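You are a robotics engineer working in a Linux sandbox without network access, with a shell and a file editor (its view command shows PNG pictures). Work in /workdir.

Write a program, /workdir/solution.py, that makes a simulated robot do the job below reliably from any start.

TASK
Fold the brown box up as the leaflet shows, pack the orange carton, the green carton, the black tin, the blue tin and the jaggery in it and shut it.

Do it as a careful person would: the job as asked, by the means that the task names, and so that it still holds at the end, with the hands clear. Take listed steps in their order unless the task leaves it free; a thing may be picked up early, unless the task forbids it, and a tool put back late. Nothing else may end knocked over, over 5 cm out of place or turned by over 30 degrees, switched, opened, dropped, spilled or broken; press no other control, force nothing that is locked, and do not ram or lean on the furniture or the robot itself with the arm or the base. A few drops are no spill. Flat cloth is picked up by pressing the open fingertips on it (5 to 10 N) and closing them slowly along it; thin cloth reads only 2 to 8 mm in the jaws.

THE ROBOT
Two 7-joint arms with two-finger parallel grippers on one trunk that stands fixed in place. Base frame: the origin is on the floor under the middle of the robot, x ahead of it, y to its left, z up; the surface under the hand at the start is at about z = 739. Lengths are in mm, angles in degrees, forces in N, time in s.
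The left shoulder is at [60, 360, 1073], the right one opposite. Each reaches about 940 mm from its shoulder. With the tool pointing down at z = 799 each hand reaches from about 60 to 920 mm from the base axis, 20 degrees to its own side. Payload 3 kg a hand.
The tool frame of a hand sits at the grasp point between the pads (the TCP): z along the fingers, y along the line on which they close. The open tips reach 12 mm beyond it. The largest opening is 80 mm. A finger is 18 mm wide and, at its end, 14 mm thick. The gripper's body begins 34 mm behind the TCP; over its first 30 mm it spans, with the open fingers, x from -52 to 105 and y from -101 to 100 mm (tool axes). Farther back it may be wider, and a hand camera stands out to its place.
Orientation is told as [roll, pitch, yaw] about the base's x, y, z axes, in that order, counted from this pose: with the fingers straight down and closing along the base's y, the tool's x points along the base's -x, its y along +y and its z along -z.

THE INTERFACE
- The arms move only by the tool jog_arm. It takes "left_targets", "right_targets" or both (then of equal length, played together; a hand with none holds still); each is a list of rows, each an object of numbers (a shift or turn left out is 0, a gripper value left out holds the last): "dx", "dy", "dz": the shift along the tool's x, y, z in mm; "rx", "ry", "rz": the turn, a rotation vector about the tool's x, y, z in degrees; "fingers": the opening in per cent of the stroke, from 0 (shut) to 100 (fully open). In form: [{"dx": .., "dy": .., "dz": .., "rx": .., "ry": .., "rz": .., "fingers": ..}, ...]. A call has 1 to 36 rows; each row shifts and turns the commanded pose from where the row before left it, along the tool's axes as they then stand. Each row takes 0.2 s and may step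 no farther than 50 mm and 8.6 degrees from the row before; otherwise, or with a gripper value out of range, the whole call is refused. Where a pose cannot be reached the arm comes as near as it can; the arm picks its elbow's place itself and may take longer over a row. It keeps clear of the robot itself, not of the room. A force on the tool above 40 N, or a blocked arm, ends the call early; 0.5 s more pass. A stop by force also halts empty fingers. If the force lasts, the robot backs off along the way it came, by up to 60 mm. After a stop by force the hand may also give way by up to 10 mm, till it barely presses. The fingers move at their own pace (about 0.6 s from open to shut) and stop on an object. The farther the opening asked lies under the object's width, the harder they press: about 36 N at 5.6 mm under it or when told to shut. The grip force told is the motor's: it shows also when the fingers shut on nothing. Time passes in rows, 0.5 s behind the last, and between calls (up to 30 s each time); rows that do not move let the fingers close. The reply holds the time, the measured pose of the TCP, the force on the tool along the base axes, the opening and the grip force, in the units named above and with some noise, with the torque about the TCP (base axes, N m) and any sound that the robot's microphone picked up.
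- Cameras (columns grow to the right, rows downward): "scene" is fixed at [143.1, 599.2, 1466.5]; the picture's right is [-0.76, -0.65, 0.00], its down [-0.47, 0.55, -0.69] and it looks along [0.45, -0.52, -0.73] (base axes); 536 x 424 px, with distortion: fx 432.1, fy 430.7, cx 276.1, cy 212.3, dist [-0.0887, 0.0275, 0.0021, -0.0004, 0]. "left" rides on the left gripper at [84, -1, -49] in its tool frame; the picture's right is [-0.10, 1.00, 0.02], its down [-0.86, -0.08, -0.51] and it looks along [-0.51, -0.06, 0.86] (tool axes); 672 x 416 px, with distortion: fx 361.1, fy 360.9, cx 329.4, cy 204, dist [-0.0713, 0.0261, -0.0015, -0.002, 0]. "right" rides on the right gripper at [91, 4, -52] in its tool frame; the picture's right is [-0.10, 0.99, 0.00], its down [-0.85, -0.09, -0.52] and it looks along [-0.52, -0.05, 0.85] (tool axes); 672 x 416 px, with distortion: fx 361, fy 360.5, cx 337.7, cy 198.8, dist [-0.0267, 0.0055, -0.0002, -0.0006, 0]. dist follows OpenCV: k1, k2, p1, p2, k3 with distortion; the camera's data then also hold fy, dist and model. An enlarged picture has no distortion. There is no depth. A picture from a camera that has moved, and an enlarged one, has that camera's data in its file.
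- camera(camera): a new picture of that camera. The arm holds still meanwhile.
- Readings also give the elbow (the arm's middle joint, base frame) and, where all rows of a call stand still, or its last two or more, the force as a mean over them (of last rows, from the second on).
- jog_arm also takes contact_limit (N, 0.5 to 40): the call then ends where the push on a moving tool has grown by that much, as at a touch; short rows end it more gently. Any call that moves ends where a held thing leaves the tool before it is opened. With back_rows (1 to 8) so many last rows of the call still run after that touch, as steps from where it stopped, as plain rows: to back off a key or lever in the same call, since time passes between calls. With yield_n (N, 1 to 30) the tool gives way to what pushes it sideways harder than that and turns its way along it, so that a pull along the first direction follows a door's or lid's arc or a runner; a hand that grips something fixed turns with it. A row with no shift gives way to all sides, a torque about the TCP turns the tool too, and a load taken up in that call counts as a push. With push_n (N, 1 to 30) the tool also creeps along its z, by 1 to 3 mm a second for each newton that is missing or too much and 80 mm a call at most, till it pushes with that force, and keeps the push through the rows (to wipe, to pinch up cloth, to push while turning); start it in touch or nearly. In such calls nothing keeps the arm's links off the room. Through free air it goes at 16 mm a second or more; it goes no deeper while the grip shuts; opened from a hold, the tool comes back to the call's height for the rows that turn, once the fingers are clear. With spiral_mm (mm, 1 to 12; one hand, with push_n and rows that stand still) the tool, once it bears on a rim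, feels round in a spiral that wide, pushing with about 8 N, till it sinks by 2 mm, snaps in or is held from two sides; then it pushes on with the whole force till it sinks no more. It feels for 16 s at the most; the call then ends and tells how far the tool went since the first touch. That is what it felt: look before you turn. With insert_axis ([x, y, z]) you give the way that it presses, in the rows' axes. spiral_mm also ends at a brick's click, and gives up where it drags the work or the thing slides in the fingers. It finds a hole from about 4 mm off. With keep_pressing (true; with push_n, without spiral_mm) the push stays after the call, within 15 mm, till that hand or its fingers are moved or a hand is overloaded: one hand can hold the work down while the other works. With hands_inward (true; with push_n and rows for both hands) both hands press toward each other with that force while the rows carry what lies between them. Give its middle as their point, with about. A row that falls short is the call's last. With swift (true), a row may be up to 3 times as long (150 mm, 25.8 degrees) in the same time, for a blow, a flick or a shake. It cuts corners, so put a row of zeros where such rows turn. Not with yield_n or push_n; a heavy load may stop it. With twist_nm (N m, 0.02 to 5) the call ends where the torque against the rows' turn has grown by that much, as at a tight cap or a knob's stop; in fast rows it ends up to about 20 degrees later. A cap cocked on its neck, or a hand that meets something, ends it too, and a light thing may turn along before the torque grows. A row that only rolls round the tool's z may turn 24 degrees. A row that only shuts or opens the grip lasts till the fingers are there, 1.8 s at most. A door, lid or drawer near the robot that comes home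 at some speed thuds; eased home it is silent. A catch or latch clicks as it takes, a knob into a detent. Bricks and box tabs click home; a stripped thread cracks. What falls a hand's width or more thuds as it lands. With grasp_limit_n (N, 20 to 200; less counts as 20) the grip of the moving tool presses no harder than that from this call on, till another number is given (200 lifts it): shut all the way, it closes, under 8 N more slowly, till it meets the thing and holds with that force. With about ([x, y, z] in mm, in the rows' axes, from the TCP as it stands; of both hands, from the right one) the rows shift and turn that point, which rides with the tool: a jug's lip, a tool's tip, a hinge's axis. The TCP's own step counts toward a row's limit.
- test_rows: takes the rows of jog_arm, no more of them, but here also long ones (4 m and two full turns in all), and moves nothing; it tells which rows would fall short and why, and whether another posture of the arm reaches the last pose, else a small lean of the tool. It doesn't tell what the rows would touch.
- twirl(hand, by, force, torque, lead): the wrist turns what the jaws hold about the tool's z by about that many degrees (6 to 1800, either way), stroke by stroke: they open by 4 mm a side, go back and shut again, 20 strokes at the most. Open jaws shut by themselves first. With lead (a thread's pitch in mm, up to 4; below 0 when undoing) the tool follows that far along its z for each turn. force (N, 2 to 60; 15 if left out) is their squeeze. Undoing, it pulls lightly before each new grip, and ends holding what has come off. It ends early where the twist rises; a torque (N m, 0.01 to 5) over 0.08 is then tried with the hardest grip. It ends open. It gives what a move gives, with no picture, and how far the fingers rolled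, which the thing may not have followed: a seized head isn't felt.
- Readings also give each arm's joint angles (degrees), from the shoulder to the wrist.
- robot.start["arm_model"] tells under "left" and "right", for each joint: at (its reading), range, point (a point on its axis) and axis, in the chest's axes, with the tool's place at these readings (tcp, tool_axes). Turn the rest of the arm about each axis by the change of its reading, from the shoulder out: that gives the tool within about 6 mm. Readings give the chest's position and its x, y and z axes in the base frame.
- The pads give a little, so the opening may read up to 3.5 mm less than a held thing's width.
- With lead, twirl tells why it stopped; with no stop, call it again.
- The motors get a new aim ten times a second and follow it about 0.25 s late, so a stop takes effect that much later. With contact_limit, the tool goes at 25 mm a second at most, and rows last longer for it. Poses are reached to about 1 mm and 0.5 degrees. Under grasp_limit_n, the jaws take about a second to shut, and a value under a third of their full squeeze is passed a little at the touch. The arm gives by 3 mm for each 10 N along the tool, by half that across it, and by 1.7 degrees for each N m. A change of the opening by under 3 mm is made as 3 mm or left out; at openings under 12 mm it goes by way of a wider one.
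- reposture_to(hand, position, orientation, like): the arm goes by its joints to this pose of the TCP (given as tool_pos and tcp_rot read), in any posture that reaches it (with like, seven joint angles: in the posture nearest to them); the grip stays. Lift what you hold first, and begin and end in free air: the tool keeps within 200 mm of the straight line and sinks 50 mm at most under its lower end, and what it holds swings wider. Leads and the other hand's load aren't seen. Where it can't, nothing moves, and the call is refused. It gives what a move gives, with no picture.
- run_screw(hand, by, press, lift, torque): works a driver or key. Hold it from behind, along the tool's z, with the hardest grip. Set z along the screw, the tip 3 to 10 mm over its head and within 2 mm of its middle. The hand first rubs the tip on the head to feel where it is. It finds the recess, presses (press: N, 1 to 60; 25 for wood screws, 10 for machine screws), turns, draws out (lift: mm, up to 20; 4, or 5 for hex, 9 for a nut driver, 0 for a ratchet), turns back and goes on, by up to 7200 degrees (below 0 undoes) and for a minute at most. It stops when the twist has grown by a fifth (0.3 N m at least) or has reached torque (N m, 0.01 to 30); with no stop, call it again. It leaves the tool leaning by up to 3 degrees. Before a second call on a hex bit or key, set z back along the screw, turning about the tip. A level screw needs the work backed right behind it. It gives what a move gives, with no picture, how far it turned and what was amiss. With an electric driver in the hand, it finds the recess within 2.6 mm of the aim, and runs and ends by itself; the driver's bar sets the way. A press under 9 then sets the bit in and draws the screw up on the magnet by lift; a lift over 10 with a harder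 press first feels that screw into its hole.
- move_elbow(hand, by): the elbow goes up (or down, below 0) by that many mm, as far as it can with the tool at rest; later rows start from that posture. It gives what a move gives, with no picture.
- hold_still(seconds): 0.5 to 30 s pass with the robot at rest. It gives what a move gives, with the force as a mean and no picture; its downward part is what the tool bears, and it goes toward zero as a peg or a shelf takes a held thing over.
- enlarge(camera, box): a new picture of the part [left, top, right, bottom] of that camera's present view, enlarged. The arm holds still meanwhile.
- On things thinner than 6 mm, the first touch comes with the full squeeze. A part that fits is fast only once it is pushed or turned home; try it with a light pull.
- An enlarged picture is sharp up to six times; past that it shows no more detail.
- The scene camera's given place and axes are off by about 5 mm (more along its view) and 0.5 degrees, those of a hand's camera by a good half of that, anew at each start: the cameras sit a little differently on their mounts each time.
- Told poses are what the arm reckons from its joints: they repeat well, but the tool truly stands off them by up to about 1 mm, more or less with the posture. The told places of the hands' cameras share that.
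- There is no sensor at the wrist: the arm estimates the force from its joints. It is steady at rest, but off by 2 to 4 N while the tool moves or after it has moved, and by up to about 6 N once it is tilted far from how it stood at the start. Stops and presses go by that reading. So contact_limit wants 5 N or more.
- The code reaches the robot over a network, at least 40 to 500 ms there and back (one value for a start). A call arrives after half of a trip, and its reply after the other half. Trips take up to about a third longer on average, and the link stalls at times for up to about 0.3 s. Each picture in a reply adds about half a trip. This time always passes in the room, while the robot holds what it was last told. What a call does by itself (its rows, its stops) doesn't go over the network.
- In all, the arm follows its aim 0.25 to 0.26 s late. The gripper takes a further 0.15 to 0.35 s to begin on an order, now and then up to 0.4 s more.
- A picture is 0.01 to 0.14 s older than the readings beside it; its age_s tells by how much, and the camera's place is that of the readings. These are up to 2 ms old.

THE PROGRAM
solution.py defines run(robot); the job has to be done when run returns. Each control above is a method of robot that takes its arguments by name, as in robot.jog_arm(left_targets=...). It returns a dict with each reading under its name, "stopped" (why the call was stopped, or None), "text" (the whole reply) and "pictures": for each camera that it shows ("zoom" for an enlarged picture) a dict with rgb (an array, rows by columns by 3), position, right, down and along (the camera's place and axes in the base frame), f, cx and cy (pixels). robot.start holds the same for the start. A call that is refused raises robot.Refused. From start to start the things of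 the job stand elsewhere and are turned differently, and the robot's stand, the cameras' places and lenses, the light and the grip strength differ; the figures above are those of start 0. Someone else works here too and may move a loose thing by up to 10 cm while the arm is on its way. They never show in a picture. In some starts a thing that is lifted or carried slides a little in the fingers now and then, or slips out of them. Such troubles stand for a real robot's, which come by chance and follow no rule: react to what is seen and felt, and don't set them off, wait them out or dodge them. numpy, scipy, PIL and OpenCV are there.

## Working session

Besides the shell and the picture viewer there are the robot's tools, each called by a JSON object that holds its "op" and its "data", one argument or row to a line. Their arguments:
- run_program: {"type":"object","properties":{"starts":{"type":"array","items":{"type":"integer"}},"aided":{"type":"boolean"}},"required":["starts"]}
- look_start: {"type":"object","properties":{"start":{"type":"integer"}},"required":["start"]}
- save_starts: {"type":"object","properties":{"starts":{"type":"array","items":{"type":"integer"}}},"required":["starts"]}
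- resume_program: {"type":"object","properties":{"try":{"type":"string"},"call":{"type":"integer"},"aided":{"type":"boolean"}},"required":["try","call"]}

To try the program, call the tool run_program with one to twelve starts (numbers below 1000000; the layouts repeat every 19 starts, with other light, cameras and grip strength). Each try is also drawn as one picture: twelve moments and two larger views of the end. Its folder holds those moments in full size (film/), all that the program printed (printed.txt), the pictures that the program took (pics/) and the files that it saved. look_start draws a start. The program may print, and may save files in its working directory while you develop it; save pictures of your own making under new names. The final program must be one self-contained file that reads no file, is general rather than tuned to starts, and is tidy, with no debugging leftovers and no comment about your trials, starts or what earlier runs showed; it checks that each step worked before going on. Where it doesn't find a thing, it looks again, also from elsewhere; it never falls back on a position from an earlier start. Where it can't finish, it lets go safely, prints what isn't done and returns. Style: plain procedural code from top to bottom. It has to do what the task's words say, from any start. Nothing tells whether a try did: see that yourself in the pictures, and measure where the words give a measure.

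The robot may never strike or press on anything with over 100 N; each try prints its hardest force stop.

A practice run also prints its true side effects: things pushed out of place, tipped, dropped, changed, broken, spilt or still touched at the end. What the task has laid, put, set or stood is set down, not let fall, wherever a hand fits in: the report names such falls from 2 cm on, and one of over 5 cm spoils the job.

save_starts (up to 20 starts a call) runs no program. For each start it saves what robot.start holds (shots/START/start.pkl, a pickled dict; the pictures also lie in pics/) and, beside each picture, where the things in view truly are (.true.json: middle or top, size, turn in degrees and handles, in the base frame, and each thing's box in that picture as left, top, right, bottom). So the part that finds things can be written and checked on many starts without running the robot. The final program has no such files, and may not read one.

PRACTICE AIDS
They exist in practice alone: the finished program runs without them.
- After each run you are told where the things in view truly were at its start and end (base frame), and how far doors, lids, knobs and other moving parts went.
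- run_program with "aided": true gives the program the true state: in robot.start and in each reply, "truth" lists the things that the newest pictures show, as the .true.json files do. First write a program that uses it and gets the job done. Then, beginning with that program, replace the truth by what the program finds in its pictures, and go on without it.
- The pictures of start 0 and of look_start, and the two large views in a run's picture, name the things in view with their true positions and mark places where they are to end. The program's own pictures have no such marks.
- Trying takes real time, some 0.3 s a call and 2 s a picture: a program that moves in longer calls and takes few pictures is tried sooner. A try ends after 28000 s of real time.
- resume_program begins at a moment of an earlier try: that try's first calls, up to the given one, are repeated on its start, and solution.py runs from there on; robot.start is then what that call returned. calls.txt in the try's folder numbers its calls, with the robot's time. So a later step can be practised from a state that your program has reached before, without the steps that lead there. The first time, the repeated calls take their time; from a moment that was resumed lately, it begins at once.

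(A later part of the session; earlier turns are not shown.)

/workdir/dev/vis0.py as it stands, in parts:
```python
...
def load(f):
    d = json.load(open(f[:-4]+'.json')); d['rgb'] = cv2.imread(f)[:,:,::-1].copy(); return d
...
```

View /workdir/pics/tops.png

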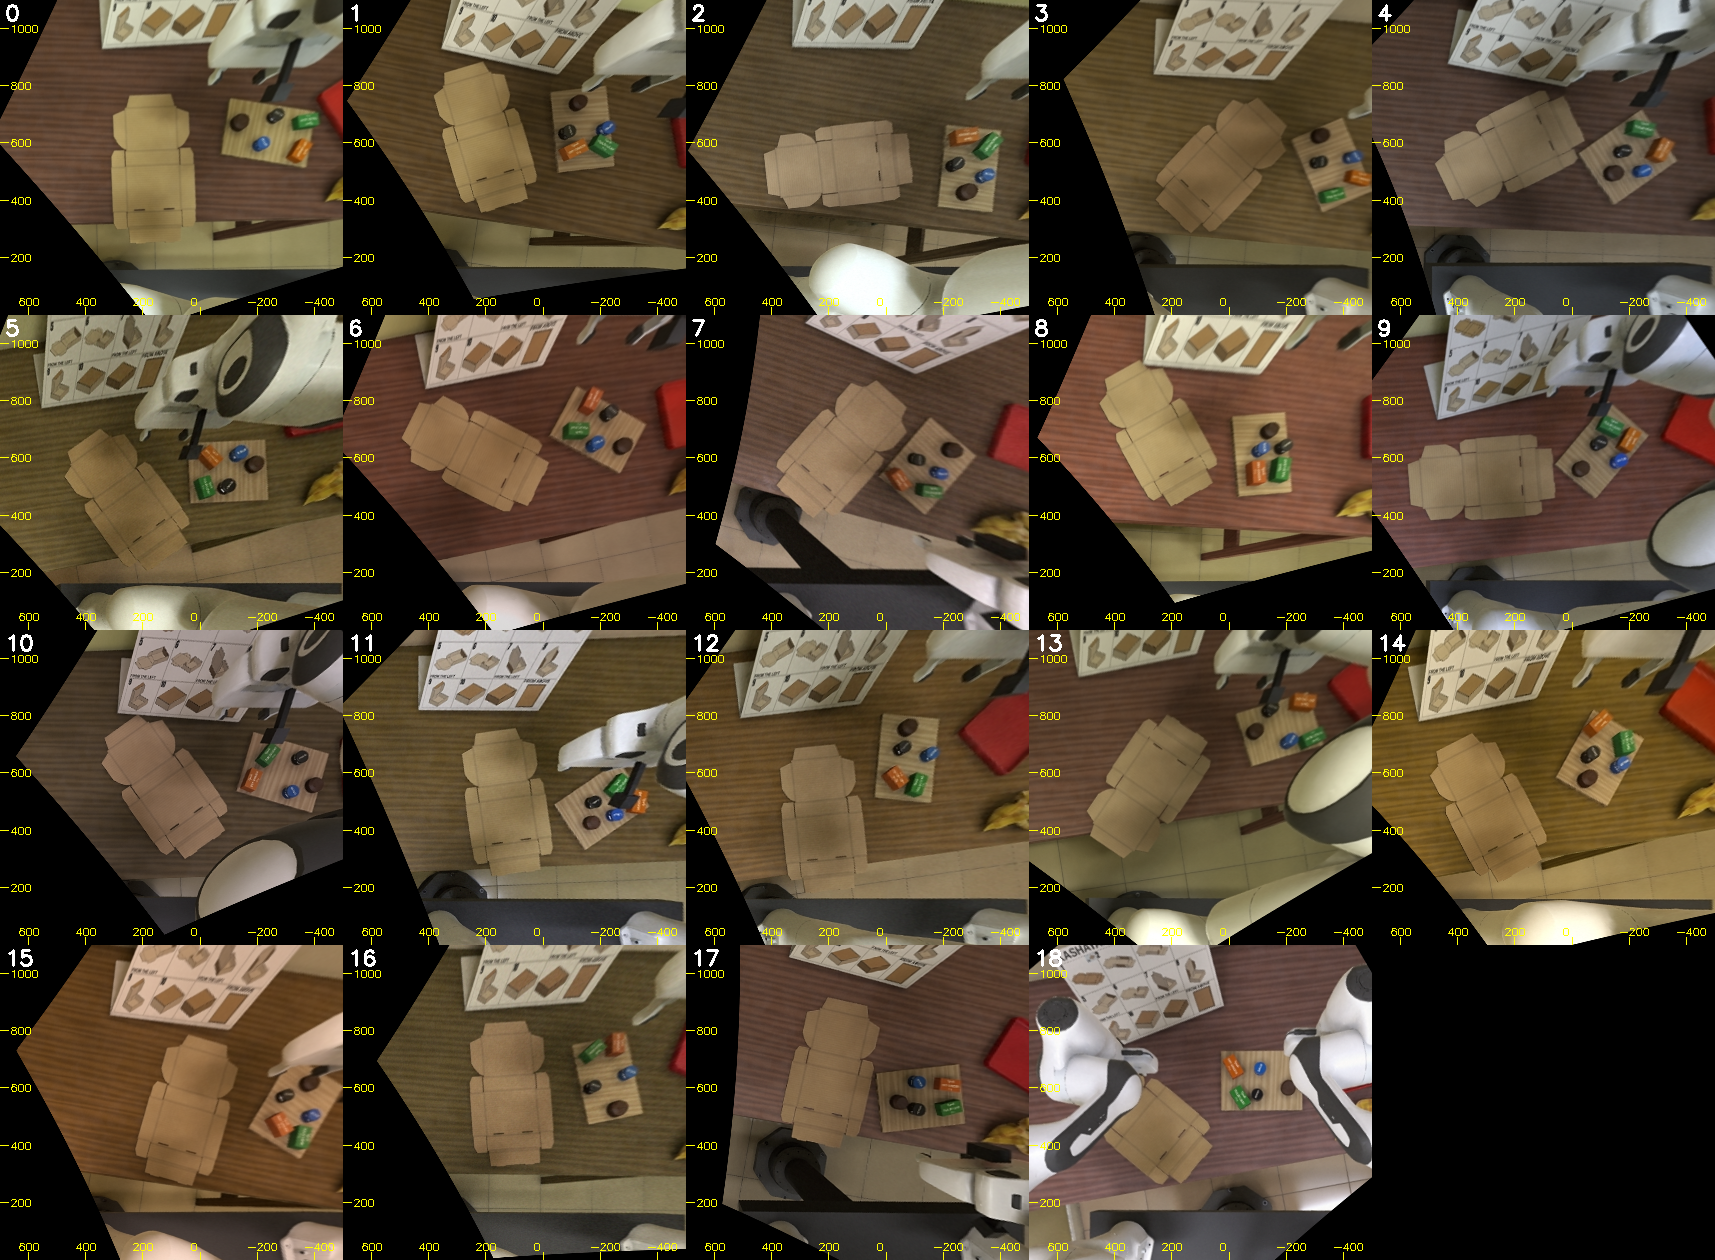

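View /workdir/pics/top16.png

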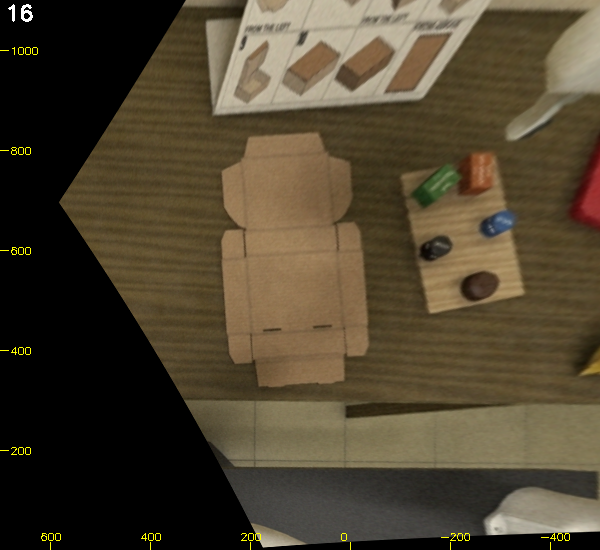

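```bash
cd /workdir && ls runs | tr '\n' ' '; for r in 010 021 022 023; do echo == $r; cut -c1-700 runs/${r}_*/printed.txt | head -24; done
```

```text
002_start0 003_start16 004_start16 005_start16 006_start16 007_start16 008_start16 009_start16 010_start16 011_start16 012_start16 013_start16 015_start16 016_start16 017_start2 018_start16 019_start16 020_start16 021_start16 022_start16 023_start16 == 010
hold         t=8 r p=[74.7  0.3 15.3] F=[ 4.3 -4.3 19.9] g=60.4/1 box[518, 111, 740] y-86 t0
side6        t=12 l p=[-149.2   -0.8   12.3] F=[-11.3   1.2   0.6] g=0.0/26 box[519, 110, 740] y-86 t0
a3           t=13 l p=[-148.9   -0.6   13.9] F=[-11.    1.1  -0.7] g=0.0/25 box[519, 110, 740] y-86 t0 LS=2
a6           t=14 l p=[-149.1   -0.5   15.7] F=[-10.9   0.1  -0.3] g=0.0/25 box[519, 110, 740] y-86 t0 LS=4
a12          t=15 l p=[-143.2   -0.5   20.9] F=[-1.4 -0.6 -0.4] g=0.0/26 box[519, 110, 740] y-86 t0 LS=1
pad3         t=20 l p=[-117.    -0.    17.2] F=[-4.8 -2.5  1.5] g=50.5/2 box[519, 110, 740] y-86 t0 LS=1
a3           t=22 l p=[-116.     0.1   20. ] F=[-0.4 -1.2 -0.1] g=50.2/0 box[519, 110, 740] y-86 t0 LS=1
a6           t=22 l p=[-115.6   -0.4   22. ] F=[0.1 0.3 1.2] g=50.2/0 box[519, 110, 740] y-86 t0 LS=1
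pad6         t=26 l p=[-116.4   -0.1   17.3] F=[-9.8  0.9  4.8] g=51.7/4 box[519, 111, 740] y-86 t0 LS=1
a3           t=27 l p=[-116.6   -0.3   17.8] F=[-9.8  0.5 -0.1] g=51.7/4 box[519, 111, 740] y-86 t0 LS=2
a6           t=28 l p=[-116.5   -0.2   20.3] F=[-11.    1.3  -1.8] g=51.7/4 box[519, 111, 740] y-86 t0 LS=5
a12          t=29 l p=[-115.7   -0.2   24.6] F=[-12.    0.4  -2.3] g=51.7/5 box[519, 111, 740] y-86 t0 LS=9
a20          t=31 l p=[-114.6   -0.1   30.4] F=[-12.9   1.4  -1. ] g=52.1/5 box[519, 110, 741] y-86 t1 LS=14 RS=1
a30          t=32 l p=[-106.6   -0.4   38.6] F=[-0.4  0.3 -1.6] g=50.2/0 box[519, 110, 740] y-86 t0 LS=4 RS=1
== 021
hold         t=7 r p=[44.7 -0.1 17.9] F=[ 0.7 -4.3 14.5] g=59.7/0 box[518, 111, 740] y-86 t0
pre [-139.6   -0.2   -0.1] [-6.8 -0.2  0.3] LS 0.0 [519.0, 110.0, 740.0] 
a4 [-139.1   -0.3    3.3] [-7.6  0.4 -0.9] LS 3.7 [519.0, 110.0, 740.0] 
a8 [-138.8    0.1    6.1] [-9.6 -0.6 -1.7] LS 7.2 [519.0, 110.0, 740.0] 
a12 [-135.    -0.2    9.7] [-1.  -1.3 -0.5] LS 0.1 [519.0, 110.0, 740.0] 
== 022
hold         t=8 r p=[103.7   0.1  13.8] F=[ 1.9 -1.3  7.4] g=74.9/0 box[518, 111, 740] y-86 t0
pre [-140.5   -0.3   -0.1] [-5.3  1.1 -1.6] LS -0.0 [519.0, 111.0, 740.0] 
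0.5/0.7(-6,-1.2) 2.2/2.3(-4,-2.3) 3.8/3.1(-4,-1.8) 4.7/3.3(-5,-0.8) 6.5/3.6(-4,-1.8) 7.3/3.8(-5,-2.5) 8.9/4.4(-5,-0.7) 9.4/4.5(-5,-2.3) 11.0/5.0(-6,-3.1) 12.0/5.3(-6,-2.0) 14.8/5.9(-6,-3.4) 17.9/7.3(-7,-2.9) 21.2/8.7(-9,-1.2) 24.1/10.8(-12,-2.6) 31.3/3.7(-6,-3.5)
pre [-138.7   -0.3   -0.1] [-8.8  0.7 -0.9] LS 4.3 [520.0, 110.0, 740.0] 
0.7/4.3(-8,-2.2) 2.3/5.9(-9,-1.9) 3.8/7.4(-6,-1.7) 4.8/8.3(-7,-2.5) 6.1/9.9(-6,-1.9) 7.3/10.9(-7,-2.1) 8.8/11.6(-7,-1.8) 9.6/11.9(-7,-1.7) 10.9/12.9(-7,-0.6) 12.2/13.0(-6,-1.0) 15.0/15.0(-8,-1.4) 18.5/16.2(-8,-1.3) 21.3/18.6(-10,-2.1) 24.4/21.1(-9,-0.7) 31.1/27.9(-13,-3.8) 35.2/31.5(-19,-4.5)
== 023
anchor       t=7 r p=[148.    0.6  12.5] F=[ 0.7 -0.2 -0.2] g=69.9/0 box[519, 113, 740] y-86 t0
pre          t=10 l p=[-106.1   -0.6   14.7] F=[-7.8 -0.3 -0.3] g=70.7/2 box[518, 111, 740] y-86 t0
a12          t=12 l p=[-101.    -0.4   20.8] F=[-1.5  1.   0.3] g=69.9/0 box[519, 114, 740] y-86 t0
```

```bash
cd /workdir && python3 - <<'EOF'
import pickle,glob,re
seen=set()
for f in sorted(glob.glob('runs/*/log.pkl')):
    with open(f,'rb') as h:
        while True:
            try: r=pickle.load(h)
            except EOFError: break
            for l in r['text'].split('\n'):
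                if re.match(r'(left|right)_|clock|chest',l): continue
                k=re.sub(r'[-\d.]+','#',l)[:90]
                if k not in seen: seen.add(k); print(f[5:8],l[:420], '|', r['stopped'] and r['stopped'][:40])
print([k for k in r])
EOF
cat dev/kin.py
```

```text
018 left joints allow a turn about the tool's z of: [270.0, -140.0] | None
018 right joints allow a turn about the tool's z of: [230.0, -190.0] | None
018 3.73 times; it has an f, cx and cy of its own | None
018 stops so far: 1, the hardest at 40 N | stopped in row 10 (right hand): the forc
018 stopped in row 10 (right hand): the force on the tool passed its limit at 40 N (the readings are from after the stop); the commanded pose is now the measured one | stopped in row 10 (right hand): the forc
['stopped', 'text', 'clock', 'left_tool_pos', 'left_tcp_rot', 'left_ft_force', 'left_torque', 'left_opening', 'left_finger_force', 'left_joint angles', 'left_elbow', 'right_tool_pos', 'right_tcp_rot', 'right_ft_force', 'right_torque', 'right_opening', 'right_finger_force', 'right_joint angles', 'right_elbow', "left joints allow a turn about the tool's z of", 'chest position', 'chest axes', 'truth']
import numpy as np
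from scipy.spatial.transform import Rotation as Rot
A=[0,0,0,82.5,-82.5,0,88]; D=[0,0,316,0,384,0,0]; AL=np.radians([0,-90,90,90,-90,90,90])
LO=np.radians([-164,-99,-164,-174,-164,1,-164]); HI=np.radians([164,99,164,-6,164,213,164])
M={'left':np.diag([1,-1,1.]),'right':np.eye(3)}
HOME=np.radians([0,0,0,-130,0,130,45])
def to_q(j): return np.radians([j[0],j[1],j[2],-j[3],j[4],180-j[5],j[6]+45])
def to_j(q):
    q=np.degrees(q); return np.array([q[0],q[1],q[2],-q[3],q[4],180-q[5],q[6]-45])
def frames(q):
    T=np.eye(4); T[:3,3]=[60,-360,1073.]; out=[]
    for i in range(7):
        ca,sa,c,s=np.cos(AL[i]),np.sin(AL[i]),np.cos(q[i]),np.sin(q[i])
        T=T@np.array([[c,-s,0,A[i]],[s*ca,c*ca,-sa,-sa*D[i]],[s*sa,c*sa,ca,ca*D[i]],[0,0,0,1]]); out.append(T)
    c=np.sqrt(.5)
    out.append(T@np.array([[-c,-c,0,0],[c,-c,0,0],[0,0,1,207],[0,0,0,1]]))
    return out
def ik(h,q,p,R,it=40):
    p=M[h]@p; R=M[h]@R@M[h]; q=q.copy()
    for k in range(it):
        F=frames(q); E=F[7]
        e=np.r_[(p-E[:3,3])/300,Rot.from_matrix(R@E[:3,:3].T).as_rotvec()]
        if np.abs(e).max()<2e-4: break
        J=np.array([np.r_[np.cross(T[:3,2],E[:3,3]-T[:3,3])/300,T[:3,2]] for T in F[:7]]).T
        dq=J.T@np.linalg.solve(J@J.T+1e-3*np.eye(6),e)
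        dq*=min(1,0.2/np.abs(dq).max())
        q=np.clip(q+dq,LO,HI)
    return q,np.linalg.norm(e[:3])*300+np.degrees(np.linalg.norm(e[3:]))
SPH=[(0,[0,-60,0],62),(0,[0,0,-130],58),(1,[0,0,60],62),(1,[0,-130,0],58),(2,[0,0,-70],56),(2,[82,55,0],58),(3,[0,0,55],58),(3,[-82,70,0],58),
(4,[0,0,-230],57),(4,[0,40,-180],48),(4,[0,75,-130],36),(4,[0,88,-80],36),(4,[0,92,-40],38),(4,[0,80,0],52),(4,[0,40,0],52),
(5,[0,0,5],50),(5,[44,0,10],48),(5,[88,50,0],46),(5,[88,15,0],45),(5,[88,-20,0],45),(5,[88,-45,0],45),
(6,[0,0,68],45),(6,[0,0,90],45),(6,[40,40,80],30),(6,[52,52,84],24)]
HAND=[([0,y,z],r) for y in (-80,-55,-28,0,28,55,80) for z,r in ((-54,22),(-80,25))]+[([-41,y,z],17) for y in (-12,12) for z in (-48,-64)]+[([90,0,-57],24),([50,0,-72],10),([0,0,0],16),([0,0,-20],18)]
def spheres(h,q):
    F=frames(q); L=SPH+[(7,c,r) for c,r in HAND]
    return np.array([F[i][:3,:3]@c+F[i][:3,3] for i,c,r in L])@M[h],np.array([r for i,c,r in L]),[l[0] for l in L]
def gap(ql,qr):
    a,ra,la=spheres('left',ql); b,rb,lb=spheres('right',qr)
    d=np.linalg.norm(a[:,None]-b,axis=2)-ra[:,None]-rb
    i,j=np.unravel_index(d.argmin(),d.shape)
    return round(d.min()),la[i]+1,lb[j]+1
def solve(h,p,R):
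    q=HOME
    DOWN=np.diag([-1.,1,-1])
    q,e=ik(h,q,p,DOWN)
    v=Rot.from_matrix(R@DOWN.T).as_rotvec()
    for t in np.linspace(0.1,1,10): q,e=ik(h,q,p,Rot.from_rotvec(v*t).as_matrix()@DOWN)
    return q,e
```

```bash
cd /workdir && cat > dev/lib1.py <<'EOF'
import numpy as np, cv2, pickle
from scipy.spatial.transform import Rotation as Rot
np.set_printoptions(precision=1, suppress=True, linewidth=200)
DOWN = np.diag([-1.0, 1.0, -1.0])
HANDS = ('left', 'right')
SGN = {'left': -1, 'right': 1}
S = {}
def rot(axis, deg):
    a = np.array(axis, float)
    return Rot.from_rotvec(a/np.linalg.norm(a)*np.radians(deg)).as_matrix()
def rz(d): return rot([0,0,1], d)
def ry(d): return rot([0,1,0], d)
def rx(d): return rot([1,0,0], d)
def sind(a): return np.sin(np.radians(a))
def cosd(a): return np.cos(np.radians(a))
def V(*a): return np.array(a, float)
def begin(robot):
    S['robot'] = robot; S['last'] = robot.start; S['T'] = {}
    note(robot.start)
    for h in HANDS: S[h] = pose(h)
def note(r):
    if 'left_tool_pos' in r: S['last'] = r
    with open('log.pkl', 'ab') as f: pickle.dump({k: v for k, v in r.items() if k != 'pictures'}, f)
    S['n'] = S.get('n', -1)+1
    for l in r['text'].split('\n'):
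        if 'out of reach' in l: print('   !!', l[:22], '..', l[l.rfind('row '):][:150])
    for t in (r.get('truth') or []): S['T'][t['name']] = t
    return r
def pose(h):
    r = S['last']
    return np.array(r[h+'_tool_pos'], float), Rot.from_euler('xyz', r[h+'_tcp_rot'], degrees=True).as_matrix() @ DOWN
def force(h): return np.array(S['last'][h+'_ft_force'])
def local(h):
    p, R = pose(h); return (p-S['c'])@S['B'], S['B'].T@R
def laim(h):
    p, R = S[h]; return (p-S['c'])@S['B'], S['B'].T@R
def make_rows(ways, step, turn):
    rows = {h: [] for h in ways}; now = {h: S[h] for h in ways}
    for k in range(max(map(len, ways.values()))):
        legs = {}
        for h in ways:
            w = ways[h][min(k, len(ways[h])-1)]
            q, Q = S['c']+S['B']@w[0], S['B']@w[1]
            legs[h] = (q-now[h][0], Rot.from_matrix(now[h][1].T@Q).as_rotvec(), w[2] if len(w) > 2 else None, now[h][1])
            now[h] = (q, Q)
        n = max(max(1, int(np.ceil(np.linalg.norm(d)/step)), int(np.ceil(np.degrees(np.linalg.norm(v))/turn))) for d, v, g, R in legs.values())
        for h, (d, v, g, R) in legs.items():
            for i in range(n):
                row = dict(zip(('dx','dy','dz','rx','ry','rz'), map(float, np.r_[R.T@d/n, np.degrees(v)/n])))
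                if g is not None: row['fingers'] = float(min(100, g/0.8))
                rows[h].append(row)
                R = R@Rot.from_rotvec(v/n).as_matrix()
    return rows, now
def move(left=None, right=None, step=45, turn=8, **kw):
    """ways in the work frame S['c'], S['B']"""
    ways = {h: (w if isinstance(w, list) else [w]) for h, w in (('left', left), ('right', right)) if w is not None}
    rows, end = make_rows(ways, step, turn)
    S.update(end)
    for i in range(0, len(next(iter(rows.values()))), 36):
        r = note(S['robot'].jog_arm(**{h+'_targets': rows[h][i:i+36] for h in rows}, **kw))
        if r['stopped']:
            for h in ways: S[h] = pose(h)
            if 'passed its limit' in r['stopped']: print('   FORCE', r['stopped'][:90])
            break
    return r
def one(h, way, **kw): return move(**{h: way}, **kw)
def both(f, **kw): return move(left=f(-1), right=f(1), **kw)
def wait(s=0.5): return note(S['robot'].hold_still(seconds=s))
def boxframe(keepz=False):
    b = S['T']['brown box']; c = np.array(b['centre'])-[0, 0, 1.5]
    if keepz: c[2] = S['c'][2]
    S['c'], S['B'] = c, rz(b['yaw'])
SHORT = {'right side':'RS','left side':'LS','front wall':'FW','back wall':'BW','wall top':'WT','inner wall':'IW','lid':'LID','lid flap':'FL','right front ear':'RFE','left front ear':'LFE','right back ear':'RBE','left back ear':'LBE','right lid wing':'RW','left lid wing':'LW'}
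LONG = {v: 'brown box '+k for k, v in SHORT.items()}
def ang(n): return S['T'][LONG[n]]['now']
def fmt(v, d=1): return ','.join('%.*f' % (d, x) for x in v)
def state(tag, *hands):
    r = S['last']; s = '%d %s:' % (S['n'], tag)
    for k in hands:
        s += ' %s(%s)F(%s)g%.1f' % (k[0], fmt(local(k)[0]), fmt(force(k)@S['B'], 0), r[k+'_opening'])
    old = S.setdefault('shown', {})
    for n, t in S['T'].items():
        if n == 'brown box': v = ' box(%s)y%.0ft%.0f' % (fmt((t['centre']-S['c'])@S['B'], 0), t['yaw'], t['tilt'])
        elif 'now' in t: v = ' %s=%d' % (SHORT.get(n[10:], n[10:]), round(t['now']))
        else: continue
        if old.get(n, v if v.endswith('=0') else None) != v: s += v
        old[n] = v
    if r['stopped']: s += ' STOP'
    print(s)
def project(pic, P):
    d = np.asarray(P, float) - pic['position']
    z = d @ np.array(pic['along']); x = d @ np.array(pic['right'])/z; y = d @ np.array(pic['down'])/z
    k1,k2,p1,p2,k3 = pic.get('dist', [0]*5)
    r2 = x*x+y*y; k = 1+k1*r2+k2*r2*r2+k3*r2**3
    u = x*k+2*p1*x*y+p2*(r2+2*x*x); v = y*k+p1*(r2+2*y*y)+2*p2*x*y
    return np.stack([pic['f']*u+pic['cx'], pic.get('fy', pic['f'])*v+pic['cy']], -1)
def zoom(P, half=50):
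    if 'scene' not in S: S['scene'] = S['robot'].start['pictures'].get('scene') or note(S['robot'].camera(camera='scene'))['pictures']['scene']
    u, v = project(S['scene'], S['c']+S['B']@P)
    return note(S['robot'].enlarge(camera='scene', box=[int(max(0,u-half*1.26)), int(max(0,v-half)), int(min(535,u+half*1.26)), int(min(423,v+half))]))
def look(cam): return note(S['robot'].camera(camera=cam))
def at(P, R, point=(0, 0, 0), g=None):
    """pose that puts the tool's point at P"""
    return (V(*P)-R@V(*point), R, g)
def OUT(s, lean=0):
    """closing along Y, camera outward, leaning outward"""
    return ry(s*lean)@rz(90+90*s)@DOWN
EOF
cat > dev/e9.py <<'EOF'
def run(robot):
    begin(robot); boxframe()
    E = lambda s, x, z, lean=2.5, g=60: at((s*x, 0, z), OUT(s, lean), (-9, 0, 12.2), g)
    both(lambda s: [(V(s*190, 0, 200), rz(90+45*s)@DOWN, 60), E(s, 150, 60), E(s, 150, 10)])
    zoom(V(0, 0, 20), 70)
    both(lambda s: [E(s, 150, 1.2)], step=3); state('down', *HANDS)
    both(lambda s: [E(s, 136.7, 1.2)], step=3); state('pre', *HANDS)
    A = lambda s, a, r: E(s, 91.5+r*cosd(a), 1.2+r*sind(a))
    for a0, a1 in ((0, 10), (10, 20), (20, 30), (30, 40)):
        both(lambda s: [A(s, a, 45.2) for a in np.arange(a0+2.5, a1+1, 2.5)]); state('a%d' % a1, *HANDS)
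    zoom(V(0, 0, 20), 70)
    both(lambda s: [A(s, 40, 56), E(s, 155, 38), E(s, 155, 10)], step=10); state('off')
    if min(ang('LS'), ang('RS')) < 15: return
    for x in (120, 105, 93):
        both(lambda s: [E(s, x, 25, 0)], step=5); state('x%d' % x, *HANDS)
    both(lambda s: [E(s, 125, 25, 0)], step=5); state('off')
    for a in (100, 110, 120):
        P = lambda s, a, d=0: E(s, 93+40*cosd(a)+d, 1.5+40*sind(a), 10)
        both(lambda s: [P(s, 90, 20), P(s, a)], step=5); state('a%d' % a, *HANDS)
        both(lambda s: [P(s, 90, 20)], step=5); state('off')
        if ang('LS') > 92: break
    wait(30); state('wait')
    zoom(V(0, 0, 20), 70)
EOF
cat dev/lib1.py dev/e9.py > solution.py
```

```text
(no output)
```

{"op": "run_program", "data": {
  "starts": [16],
  "aided": true
}}

```text
start 16: the program ran to its end; ended at 15 s after 10 calls; force stops 0; side effects: none; picture: runs/024_start16/film.png
truly, at the start (base frame, mm): brown box middle [518.0, 111.0, 740.0], turned -86.0 degrees; orange carton middle [744.0, -231.0, 756.0], turned 180.0 degrees; brown box inside top [520.0, 111.0, 742.0], turned -86.0 degrees; green carton middle [721.0, -153.0, 756.0], turned 133.0 degrees; black tin middle [598.0, -153.0, 756.0], turned 74.0 degrees; blue tin middle [646.0, -273.0, 756.0], turned 70.0 degrees; jaggery middle [525.0, -240.0, 757.0], turned -138.0 degrees; yellow towel middle [407.0, -579.0, 759.0], its own corners [[430.0, -688.0, 739.0], [479.0, -633.0, 753.0], [352.0, -453.0, 739.0], [437.0, -653.0, 782.0]], 18% lying open; remedy board middle [633.0, -220.0, 742.0], turned -79.0 degrees; brown box front wall middle [414.0, 103.0, 740.0], turned to -0.0 degrees (shut 90.0, open 0.0); brown box back wall middle [622.0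, 118.0, 740.0], turned to -0.0 degrees (shut 90.0, open 0.0); brown box right side middle [527.0, -5.0, 740.0], turned to 0.0 degrees (shut 90.0, open 0.0); brown box left side middle [510.0, 227.0, 740.0], turned to 0.0 degrees (shut 90.0, open 0.0); brown box wall top middle [386.0, 101.0, 740.0], turned to -0.0 degrees (shut 90.0, open 0.0); brown box right front ear middle [422.0, -13.0, 740.0], turned to -0.0 degrees (shut 90.0, open 0.0); brown box left front ear middle [405.0, 220.0, 740.0], turned to -0.0 degrees (shut 90.0, open 0.0)
truly, at the end (base frame, mm): brown box middle [519.0, 114.0, 740.0], turned -86.0 degrees; orange carton middle [744.0, -231.0, 756.0], turned 180.0 degrees; brown box inside top [521.0, 114.0, 742.0], turned -86.0 degrees; green carton middle [721.0, -153.0, 756.0], turned 133.0 degrees; black tin middle [598.0, -153.0, 756.0], turned 74.0 degrees; jaggery middle [525.0, -240.0, 757.0], turned -138.0 degrees; brown box left side middle [511.0, 230.0, 741.0], turned to 1.3 degrees (shut 90.0, open 0.0); brown box right side middle [527.0, -2.0, 741.0], turned to 1.1 degrees (shut 90.0, open 0.0); brown box left front ear middle [406.0, 223.0, 741.0], turned to 1.3 degrees (shut 90.0, open 0.0); brown box left back ear middle [614.0, 238.0, 741.0], turned to -0.0 degrees (shut 90.0, open 0.0); brown box right front ear middle [423.0, -10.0, 741.0], turned to 0.1 degrees (shut 90.0, open 0.0); brown box right back ear middle [631.0, 5.0, 741.0], turned to -0.1 degrees (shut 90.0, open 0.0); brown box front wall middle [415.0, 106.0, 740.0], turned to 0.1 degrees (shut 90.0, open 0.0); brown box back wall middle [623.0, 121.0, 740.0], turned to -0.2 degrees (shut 90.0, open 0.0); remedy board middle [633.0, -220.0, 742.0], turned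 -79.0 degrees; brown box wall top middle [387.0, 104.0, 740.0], turned to -0.0 degrees (shut 90.0, open 0.0)
truly, parts that move: brown box front wall turns from 90 (shut) to 0 (open) degrees: -0 at the start, -0 to 0.1 on the way, 0.1 at the end; brown box back wall turns from 90 (shut) to 0 (open) degrees: -0 at the start, -1.1 to -0 on the way, -0.2 at the end; brown box right side turns from 90 (shut) to 0 (open) degrees: 0 at the start, 0 to 1.1 on the way, 1.1 at the end; brown box left side turns from 90 (shut) to 0 (open) degrees: 0 at the start, 0 to 2.3 on the way, 1.3 at the end; brown box wall top turns from 90 (shut) to 0 (open) degrees: -0 at the start, -0 to -0 on the way, -0 at the end; brown box right front ear turns from 90 (shut) to 0 (open) degrees: -0 at the start, -0 to 0.1 on the way, 0.1 at the end; brown box left front ear turns from 90 (shut) to 0 (open) degrees: -0 at the start, -0 to 1.3 on the way, 1.3 at the end; brown box left back ear turns from 90 (shut) to 0 (open) degrees: 0 at the start, 0 to 0 on the way, -0 at the end
3 down: l(-159.4,0.0,13.5)F(1,0,1)g60.0 r(160.0,-0.3,13.0)F(-1,-1,1)g60.0 box(0,0,1)y-86t0
4 pre: l(-150.2,0.4,13.4)F(-11,-1,1)g60.0 r(150.6,0.7,12.7)F(10,-0,3)g60.0 box(0,1,1)y-86t0
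5 a10: l(-149.9,-0.2,20.2)F(-15,1,-1)g60.0 r(151.1,0.1,19.4)F(12,-0,-0)g60.0 box(1,-0,8)y-86t0 BW=-1
6 a20: l(-149.5,-0.5,27.4)F(-16,0,-2)g60.0 r(150.9,0.5,26.3)F(16,-1,-1)g60.0 box(1,-0,14)y-86t0 RS=1 LS=2
7 a30: l(-139.8,-0.6,35.8)F(-2,1,-1)g60.0 r(139.9,0.2,35.9)F(-1,-2,0)g60.0 box(-3,1,1)y-86t0 BW=0 LS=1 LFE=1
8 a40: l(-135.2,-0.2,42.1)F(-1,-0,-1)g60.0 r(135.2,-0.2,42.0)F(-1,-1,-0)g60.0
10 off:
```

```bash
cd /workdir && python3 - <<'EOF'
s=open('dev/e9.py').read()
a=s.index("    both(lambda s: [E(s, 136.7"); b=s.index("    zoom(V(0, 0, 20), 70)\n    both(lambda s: [A(s, 40, 56)")
s=s[:a]+'''    def pr(tag): print(tag, 'gap %.1f z %.1f %.1f H %.0f Fz %.0f LS %.1f RS %.1f box %s' % (local('right')[0][0]-local('left')[0][0]-19.06, local('left')[0][2]-11.8, local('right')[0][2]-11.8, ((force('right')-force('left'))@S['B'])[0]/2, (force('right')+force('left'))[2]/2, ang('LS'), ang('RS'), S['T']['brown box']['centre'][2]-S['c'][2]))
    both(lambda s: [E(s, 139.7, 1.2)], step=3); pr('pre')
    for x, z in ((139.7, 5), (139.7, 10), (138.7, 10), (137.7, 11), (136.7, 12), (135.7, 13), (134.7, 14), (133.7, 15), (132.7, 17), (131, 21), (128, 27), (124, 32)):
        both(lambda s: [E(s, x, z)], step=2); pr('%.0f,%.0f' % (x, z))
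    A = lambda s, a, r: E(s, 91.5+r*cosd(a), 1.2+r*sind(a))
'''+s[b:]
open('dev/e9.py','w').write(s)
EOF
cat dev/lib1.py dev/e9.py > solution.py
```

```text
(no output)
```

{"op": "run_program", "data": {
  "starts": [16],
  "aided": true
}}

```text
start 16: the program ran to its end; ended at 21 s after 18 calls; force stops 0; side effects: none; picture: runs/025_start16/film.png
truly, at the start (base frame, mm): brown box middle [518.0, 111.0, 740.0], turned -86.0 degrees; orange carton middle [744.0, -231.0, 756.0], turned 180.0 degrees; brown box inside top [520.0, 111.0, 742.0], turned -86.0 degrees; green carton middle [721.0, -153.0, 756.0], turned 133.0 degrees; black tin middle [598.0, -153.0, 756.0], turned 74.0 degrees; blue tin middle [646.0, -273.0, 756.0], turned 70.0 degrees; jaggery middle [525.0, -240.0, 757.0], turned -138.0 degrees; yellow towel middle [407.0, -579.0, 759.0], its own corners [[430.0, -688.0, 739.0], [479.0, -633.0, 753.0], [352.0, -453.0, 739.0], [437.0, -653.0, 782.0]], 18% lying open; remedy board middle [633.0, -220.0, 742.0], turned -79.0 degrees; brown box front wall middle [414.0, 103.0, 740.0], turned to -0.0 degrees (shut 90.0, open 0.0); brown box back wall middle [622.0, 118.0, 740.0], turned to -0.0 degrees (shut 90.0, open 0.0); brown box right side middle [527.0, -5.0, 740.0], turned to 0.0 degrees (shut 90.0, open 0.0); brown box left side middle [510.0, 227.0, 740.0], turned to 0.0 degrees (shut 90.0, open 0.0); brown box wall top middle [386.0, 101.0, 740.0], turned to -0.0 degrees (shut 90.0, open 0.0); brown box right front ear middle [422.0, -13.0, 740.0], turned to -0.0 degrees (shut 90.0, open 0.0); brown box left front ear middle [405.0, 220.0, 740.0], turned to -0.0 degrees (shut 90.0, open 0.0)
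truly, at the end (base frame, mm): brown box middle [518.0, 109.0, 740.0], turned -85.0 degrees; orange carton middle [744.0, -231.0, 756.0], turned 180.0 degrees; brown box inside top [520.0, 109.0, 742.0], turned -85.0 degrees; green carton middle [721.0, -153.0, 756.0], turned 133.0 degrees; black tin middle [598.0, -153.0, 756.0], turned 74.0 degrees; jaggery middle [525.0, -240.0, 757.0], turned -138.0 degrees; brown box right side middle [528.0, -7.0, 740.0], turned to 0.9 degrees (shut 90.0, open 0.0); brown box left side middle [508.0, 225.0, 740.0], turned to 0.8 degrees (shut 90.0, open 0.0); brown box left back ear middle [612.0, 234.0, 740.0], turned to 0.0 degrees (shut 90.0, open 0.0); brown box right front ear middle [423.0, -16.0, 741.0], turned to 0.3 degrees (shut 90.0, open 0.0); brown box right back ear middle [631.0, 2.0, 741.0], turned to 0.7 degrees (shut 90.0, open 0.0); brown box left front ear middle [404.0, 217.0, 740.0], turned to -0.0 degrees (shut 90.0, open 0.0); brown box front wall middle [414.0, 101.0, 740.0], turned to 0.3 degrees (shut 90.0, open 0.0); brown box back wall middle [622.0, 118.0, 740.0], turned to -0.0 degrees (shut 90.0, open 0.0); remedy board middle [633.0, -220.0, 742.0], turned -79.0 degrees; brown box wall top middle [386.0, 98.0, 740.0], turned to 0.3 degrees (shut 90.0, open 0.0)
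truly, parts that move: brown box front wall turns from 90 (shut) to 0 (open) degrees: -0 at the start, -0 to 0.3 on the way, 0.3 at the end; brown box back wall turns from 90 (shut) to 0 (open) degrees: -0 at the start, -0.5 to -0 on the way, -0 at the end; brown box right side turns from 90 (shut) to 0 (open) degrees: 0 at the start, 0 to 1.5 on the way, 0.9 at the end; brown box left side turns from 90 (shut) to 0 (open) degrees: 0 at the start, 0 to 1.4 on the way, 0.8 at the end; brown box wall top turns from 90 (shut) to 0 (open) degrees: -0 at the start, -0 to 0.3 on the way, 0.3 at the end; brown box right front ear turns from 90 (shut) to 0 (open) degrees: -0 at the start, -0 to 0.3 on the way, 0.3 at the end; brown box left front ear turns from 90 (shut) to 0 (open) degrees: -0 at the start, -0 to -0 on the way, -0 at the end; brown box left back ear turns from 90 (shut) to 0 (open) degrees: 0 at the start, 0 to 0 on the way, 0 at the end
3 down: l(-159.5,-0.1,13.1)F(-0,0,1)g60.0 r(160.0,-0.3,13.0)F(-1,-1,1)g60.0 box(0,0,1)y-86t0
pre gap 282.0 z 1.5 0.9 H 4 Fz 1 LS -0.0 RS -0.0 box 1.5
140,5 gap 282.3 z 4.6 4.8 H 5 Fz -1 LS -0.0 RS -0.0 box 4.5
140,10 gap 282.0 z 9.4 9.9 H 4 Fz -0 LS -0.0 RS -0.0 box 9.5
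139,10 gap 281.7 z 9.9 9.6 H 6 Fz -0 LS -0.0 RS -0.0 box 9.5
138,11 gap 281.6 z 10.6 10.0 H 8 Fz 0 LS -0.0 RS -0.0 box 9.5
137,12 gap 281.4 z 11.9 11.4 H 11 Fz -0 LS -0.0 RS -0.0 box 11.5
136,13 gap 281.3 z 12.2 12.5 H 13 Fz -0 LS 0.0 RS -0.0 box 11.5
135,14 gap 281.1 z 13.6 13.2 H 15 Fz -1 LS 0.5 RS 0.2 box 12.5
134,15 gap 281.6 z 14.6 14.0 H 17 Fz -0 LS 1.4 RS 1.5 box 12.5
133,17 gap 264.5 z 17.9 17.4 H 1 Fz 0 LS 0.8 RS 0.9 box 1.5
131,21 gap 262.6 z 22.0 21.4 H 1 Fz 0 LS 0.8 RS 0.9 box 1.5
128,27 gap 256.5 z 27.2 27.8 H 0 Fz 0 LS 0.8 RS 0.9 box 1.5
124,32 gap 248.0 z 32.8 32.4 H 0 Fz -1 LS 0.8 RS 0.9 box 1.5
18 off: box(2,-0,1)y-85t0 RS=1 LS=1 RBE=1
```

```bash
cd /workdir && cat > dev/e10.py <<'EOF'
def run(robot):
    begin(robot); boxframe()
    E = lambda x, z, lean=10, g=75: at((x, 15, z), OUT(1, lean), (9, 0, 12.2), g)
    RL = ry(-2.5) @ rz(90) @ DOWN
    pt = RL.T @ ry(-2.5) @ V(-37.5, 0, -12.2)
    L = lambda x, z: at((x, 15, z), RL, pt, 75)
    move([L(-150, 150), L(-150, 60), L(-150, 10)], [(V(190, 0, 200), rz(135)@DOWN, 75), E(112, 60), E(112, 12)])
    zoom(V(0, 0, 20), 70)
    move([L(-146, 0.6)], [E(112, -2)], step=3); state('down', *HANDS)
    A = lambda a, r: L(91.5-r*cosd(a), 0.6+r*sind(a))
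    move([A(0, 233.2-4)], step=2); state('pre', *HANDS)
    for a0 in range(0, 28, 4):
        move([A(a, 233.2-4) for a in np.arange(a0+1, a0+5, 1)], step=3); state('a%d' % (a0+4), *HANDS)
    zoom(V(0, 0, 20), 70)
    move([A(28, 245)], step=3); state('off', 'right')
    wait(10); state('wait', 'right')
EOF
cat dev/lib1.py dev/e10.py > solution.py
```

```text
(no output)
```

{"op": "run_program", "data": {
  "starts": [16],
  "aided": true
}}

```text
start 16: the program ran to its end; ended at 35 s after 14 calls; force stops 0; side effects: remedy box right side is still touched; picture: runs/026_start16/film.png
truly, at the start (base frame, mm): brown box middle [518.0, 111.0, 740.0], turned -86.0 degrees; orange carton middle [744.0, -231.0, 756.0], turned 180.0 degrees; brown box inside top [520.0, 111.0, 742.0], turned -86.0 degrees; green carton middle [721.0, -153.0, 756.0], turned 133.0 degrees; black tin middle [598.0, -153.0, 756.0], turned 74.0 degrees; blue tin middle [646.0, -273.0, 756.0], turned 70.0 degrees; jaggery middle [525.0, -240.0, 757.0], turned -138.0 degrees; yellow towel middle [407.0, -579.0, 759.0], its own corners [[430.0, -688.0, 739.0], [479.0, -633.0, 753.0], [352.0, -453.0, 739.0], [437.0, -653.0, 782.0]], 18% lying open; remedy board middle [633.0, -220.0, 742.0], turned -79.0 degrees; brown box front wall middle [414.0, 103.0, 740.0], turned to -0.0 degrees (shut 90.0, open 0.0); brown box back wall middle [622.0, 118.0, 740.0], turned to -0.0 degrees (shut 90.0, open 0.0); brown box right side middle [527.0, -5.0, 740.0], turned to 0.0 degrees (shut 90.0, open 0.0); brown box left side middle [510.0, 227.0, 740.0], turned to 0.0 degrees (shut 90.0, open 0.0); brown box wall top middle [386.0, 101.0, 740.0], turned to -0.0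 degrees (shut 90.0, open 0.0); brown box right front ear middle [422.0, -13.0, 740.0], turned to -0.0 degrees (shut 90.0, open 0.0); brown box left front ear middle [405.0, 220.0, 740.0], turned to -0.0 degrees (shut 90.0, open 0.0)
truly, at the end (base frame, mm): brown box middle [519.0, 111.0, 740.0], turned -86.0 degrees; orange carton middle [744.0, -231.0, 756.0], turned 180.0 degrees; brown box inside top [521.0, 112.0, 742.0], turned -86.0 degrees; green carton middle [721.0, -153.0, 756.0], turned 133.0 degrees; black tin middle [598.0, -153.0, 756.0], turned 74.0 degrees; jaggery middle [525.0, -240.0, 757.0], turned -138.0 degrees; brown box right side middle [527.0, -5.0, 740.0], turned to -0.0 degrees (shut 90.0, open 0.0); brown box right back ear middle [631.0, 3.0, 740.0], turned to 0.1 degrees (shut 90.0, open 0.0); brown box right front ear middle [423.0, -12.0, 740.0], turned to 0.0 degrees (shut 90.0, open 0.0); brown box left side middle [511.0, 228.0, 740.0], turned to 0.5 degrees (shut 90.0, open 0.0); brown box back wall middle [623.0, 119.0, 740.0], turned to 0.0 degrees (shut 90.0, open 0.0); brown box left back ear middle [614.0, 235.0, 740.0], turned to 0.3 degrees (shut 90.0, open 0.0); brown box front wall middle [415.0, 104.0, 740.0], turned to 0.0 degrees (shut 90.0, open 0.0); brown box left front ear middle [406.0, 220.0, 740.0], turned to 0.3 degrees (shut 90.0, open 0.0); brown box wall top middle [387.0, 102.0, 740.0], turned to 0.0 degrees (shut 90.0, open 0.0); brown box right lid wing middle [733.0, 20.0, 741.0], turned to 1.3 degrees (shut 90.0, open 0.0)
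truly, parts that move: brown box front wall turns from 90 (shut) to 0 (open) degrees: -0 at the start, -0 to 0.4 on the way, 0 at the end; brown box back wall turns from 90 (shut) to 0 (open) degrees: -0 at the start, -0 to 4.1 on the way, 0 at the end; brown box right side turns from 90 (shut) to 0 (open) degrees: 0 at the start, 0 to 14.4 on the way, -0 at the end; brown box left side turns from 90 (shut) to 0 (open) degrees: 0 at the start, 0 to 4.5 on the way, 0.5 at the end; brown box wall top turns from 90 (shut) to 0 (open) degrees: -0 at the start, -0 to -0 on the way, 0 at the end; brown box right front ear turns from 90 (shut) to 0 (open) degrees: -0 at the start, -0 to -0 on the way, 0 at the end; brown box left front ear turns from 90 (shut) to 0 (open) degrees: -0 at the start, -0 to 0.3 on the way, 0.3 at the end; brown box left back ear turns from 90 (shut) to 0 (open) degrees: 0 at the start, 0 to 0.3 on the way, 0.3 at the end
3 down: l(-109.9,14.3,14.7)F(-1,1,1)g74.9 r(105.3,15.3,16.2)F(1,-4,11)g74.9 box(0,0,1)y-86t0
4 pre: l(-103.8,14.9,14.6)F(-6,2,0)g75.6 r(105.3,15.4,16.2)F(1,-4,12)g74.9 box(0,1,1)y-86t0
5 a4: l(-103.2,14.8,30.2)F(-4,1,-1)g75.6 r(105.4,15.5,16.2)F(1,-4,11)g74.9 box(0,1,7)y-86t4 BW=1 RS=4 LS=1
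6 a8: l(-101.5,14.7,45.8)F(-4,1,-2)g75.6 r(105.5,15.5,16.3)F(2,-4,12)g74.9 box(1,1,13)y-86t7 BW=2 RS=7 LS=2
7 a12: l(-98.2,14.6,61.9)F(-6,-0,0)g76.0 r(105.6,15.5,16.3)F(2,-4,12)g74.9 box(2,1,19)y-86t11 BW=3 RS=11 LS=3
8 a16: l(-94.8,14.9,77.6)F(-7,0,0)g76.0 r(105.6,15.6,16.4)F(2,-4,12)g74.9 box(3,1,25)y-86t15 BW=4 RS=14 LS=4
9 a20: l(-87.3,14.3,93.1)F(1,0,-1)g74.9 r(105.5,15.8,16.2)F(1,-4,11)g74.9 box(0,1,1)y-86t0 BW=0 RS=0 LS=0
10 a24: l(-81.6,14.7,108.2)F(0,1,-2)g74.9 r(105.5,15.8,16.2)F(1,-3,10)g74.9
11 a28: l(-74.9,14.8,121.6)F(-1,1,-0)g74.9 r(105.4,15.8,16.2)F(1,-3,11)g74.9
13 off: r(105.3,15.9,16.3)F(1,-3,11)g74.9
14 wait: r(105.2,16.0,16.3)F(1,-3,11)g74.9
```

```bash
cd /workdir && cat > dev/logs.py <<'EOF'
import pickle,glob,numpy as np,sys
sys.path.insert(0,'/workdir/dev')
from lib1 import *
def load(n):
    f=glob.glob('/workdir/runs/%03d_*/log.pkl'%n)[0]; out=[]
    with open(f,'rb') as h:
        while True:
            try: out.append(pickle.load(h))
            except EOFError: return out
def feed(r):
    if 'left_tool_pos' in r: S['last']=r
    for t in (r.get('truth') or []): S.setdefault('T',{})[t['name']]=t
EOF
python3 - <<'EOF'
import sys; sys.path.insert(0,'/workdir/dev')
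from logs import *
L=load(26); feed(L[0]); boxframe()
RL = ry(-2.5) @ rz(90) @ DOWN
pt = RL.T @ ry(-2.5) @ V(-37.5, 0, -12.2)
for r in L[3:10]:
    feed(r); p,R=local('left'); q=pt.copy(); q[1]*=r['left_opening']/75; e=p+R@q
    a,b=ang('RS'),ang('LS')
    hinge=V(91.5-183*cosd(a),0,1.5+183*sind(a)); d=e-hinge
    print(a,b,'r %.2f off %.2f'%(d@V(-cosd(a+b),0,sind(a+b)), d@V(sind(a+b),0,cosd(a+b))), force('left')@S['B'], r['left_finger_force'], r['left_opening'], r['clock'], [l for l in r['text'].split('\n') if not l.startswith(('left','right','chest','clock'))])
print(L[5]['truth'][:3])
EOF
```

```text
-0.0 -0.0 r 55.23 off -0.69 [-0.9  1.1  0.6] 0.1 74.9 5.5 []
-0.0 -0.0 r 49.57 off -0.67 [-5.8  1.5  0.3] 3.1 75.6 7.1 []
3.7 0.7 r 49.42 off -0.74 [-3.6  0.7 -1. ] 1.8 75.6 9.2 []
7.2 1.8 r 49.34 off -0.06 [-4.   1.1 -1.9] 1.8 75.6 11.4 []
10.8 3.3 r 49.03 off 0.46 [-6.1 -0.3  0.3] 3.4 76.0 13.6 []
14.4 4.5 r 49.47 off 0.90 [-6.9  0.1  0.2] 2.3 76.0 15.8 []
-0.0 0.5 r 33.37 off 77.49 [ 0.5  0.5 -1. ] 0.0 74.9 18.0 []
[{'name': 'brown box', 'centre': [519.0, 111.0, 746.0], 'size': [183.0, 158.0, 3.0], 'yaw': -86.0, 'tilt': 4, 'foot_top_z': [739.0, 753.0]}, {'name': 'orange carton', 'centre': [744.0, -231.0, 756.0], 'size': [67.0, 40.0, 20.0], 'yaw': 180.0, 'tilt': 0, 'foot_top_z': [746.0, 766.0]}, {'name': 'brown box inside', 'top': [520.0, 111.0, 748.0], 'size': [156.0, 121.0], 'yaw': -86.0}]
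```

```bash
cd /workdir && python3 - <<'EOF'
s=open('dev/e10.py').read()
a=s.index("    for a0 in range")
s=s[:a]+'''    def off():
        p,R=local('left'); q=pt.copy(); q[1]*=S['last']['left_opening']/75; e=p+R@q
        a,b=ang('RS'),ang('LS')
        d=e-V(91.5-183*cosd(a),0,1.5+183*sind(a))
        print('   t %.1f r %.2f off %.2f'%(S['last']['clock'], d@V(-cosd(a+b),0,sind(a+b)), d@V(sind(a+b),0,cosd(a+b))))
    move([A(a, 233.2-4.5) for a in np.arange(4, 33, 4)]); state('a32', *HANDS); off()
    for i in range(3): wait(0.5); off()
    move([A(32, 245)], step=3); state('off', 'right')
    wait(10); state('wait', 'right')
    wait(30); state('wait', 'right')
    zoom(V(0, 0, 20), 70)
'''
open('dev/e10.py','w').write(s)
EOF
cat dev/lib1.py dev/e10.py > solution.py
```

```text
(no output)
```

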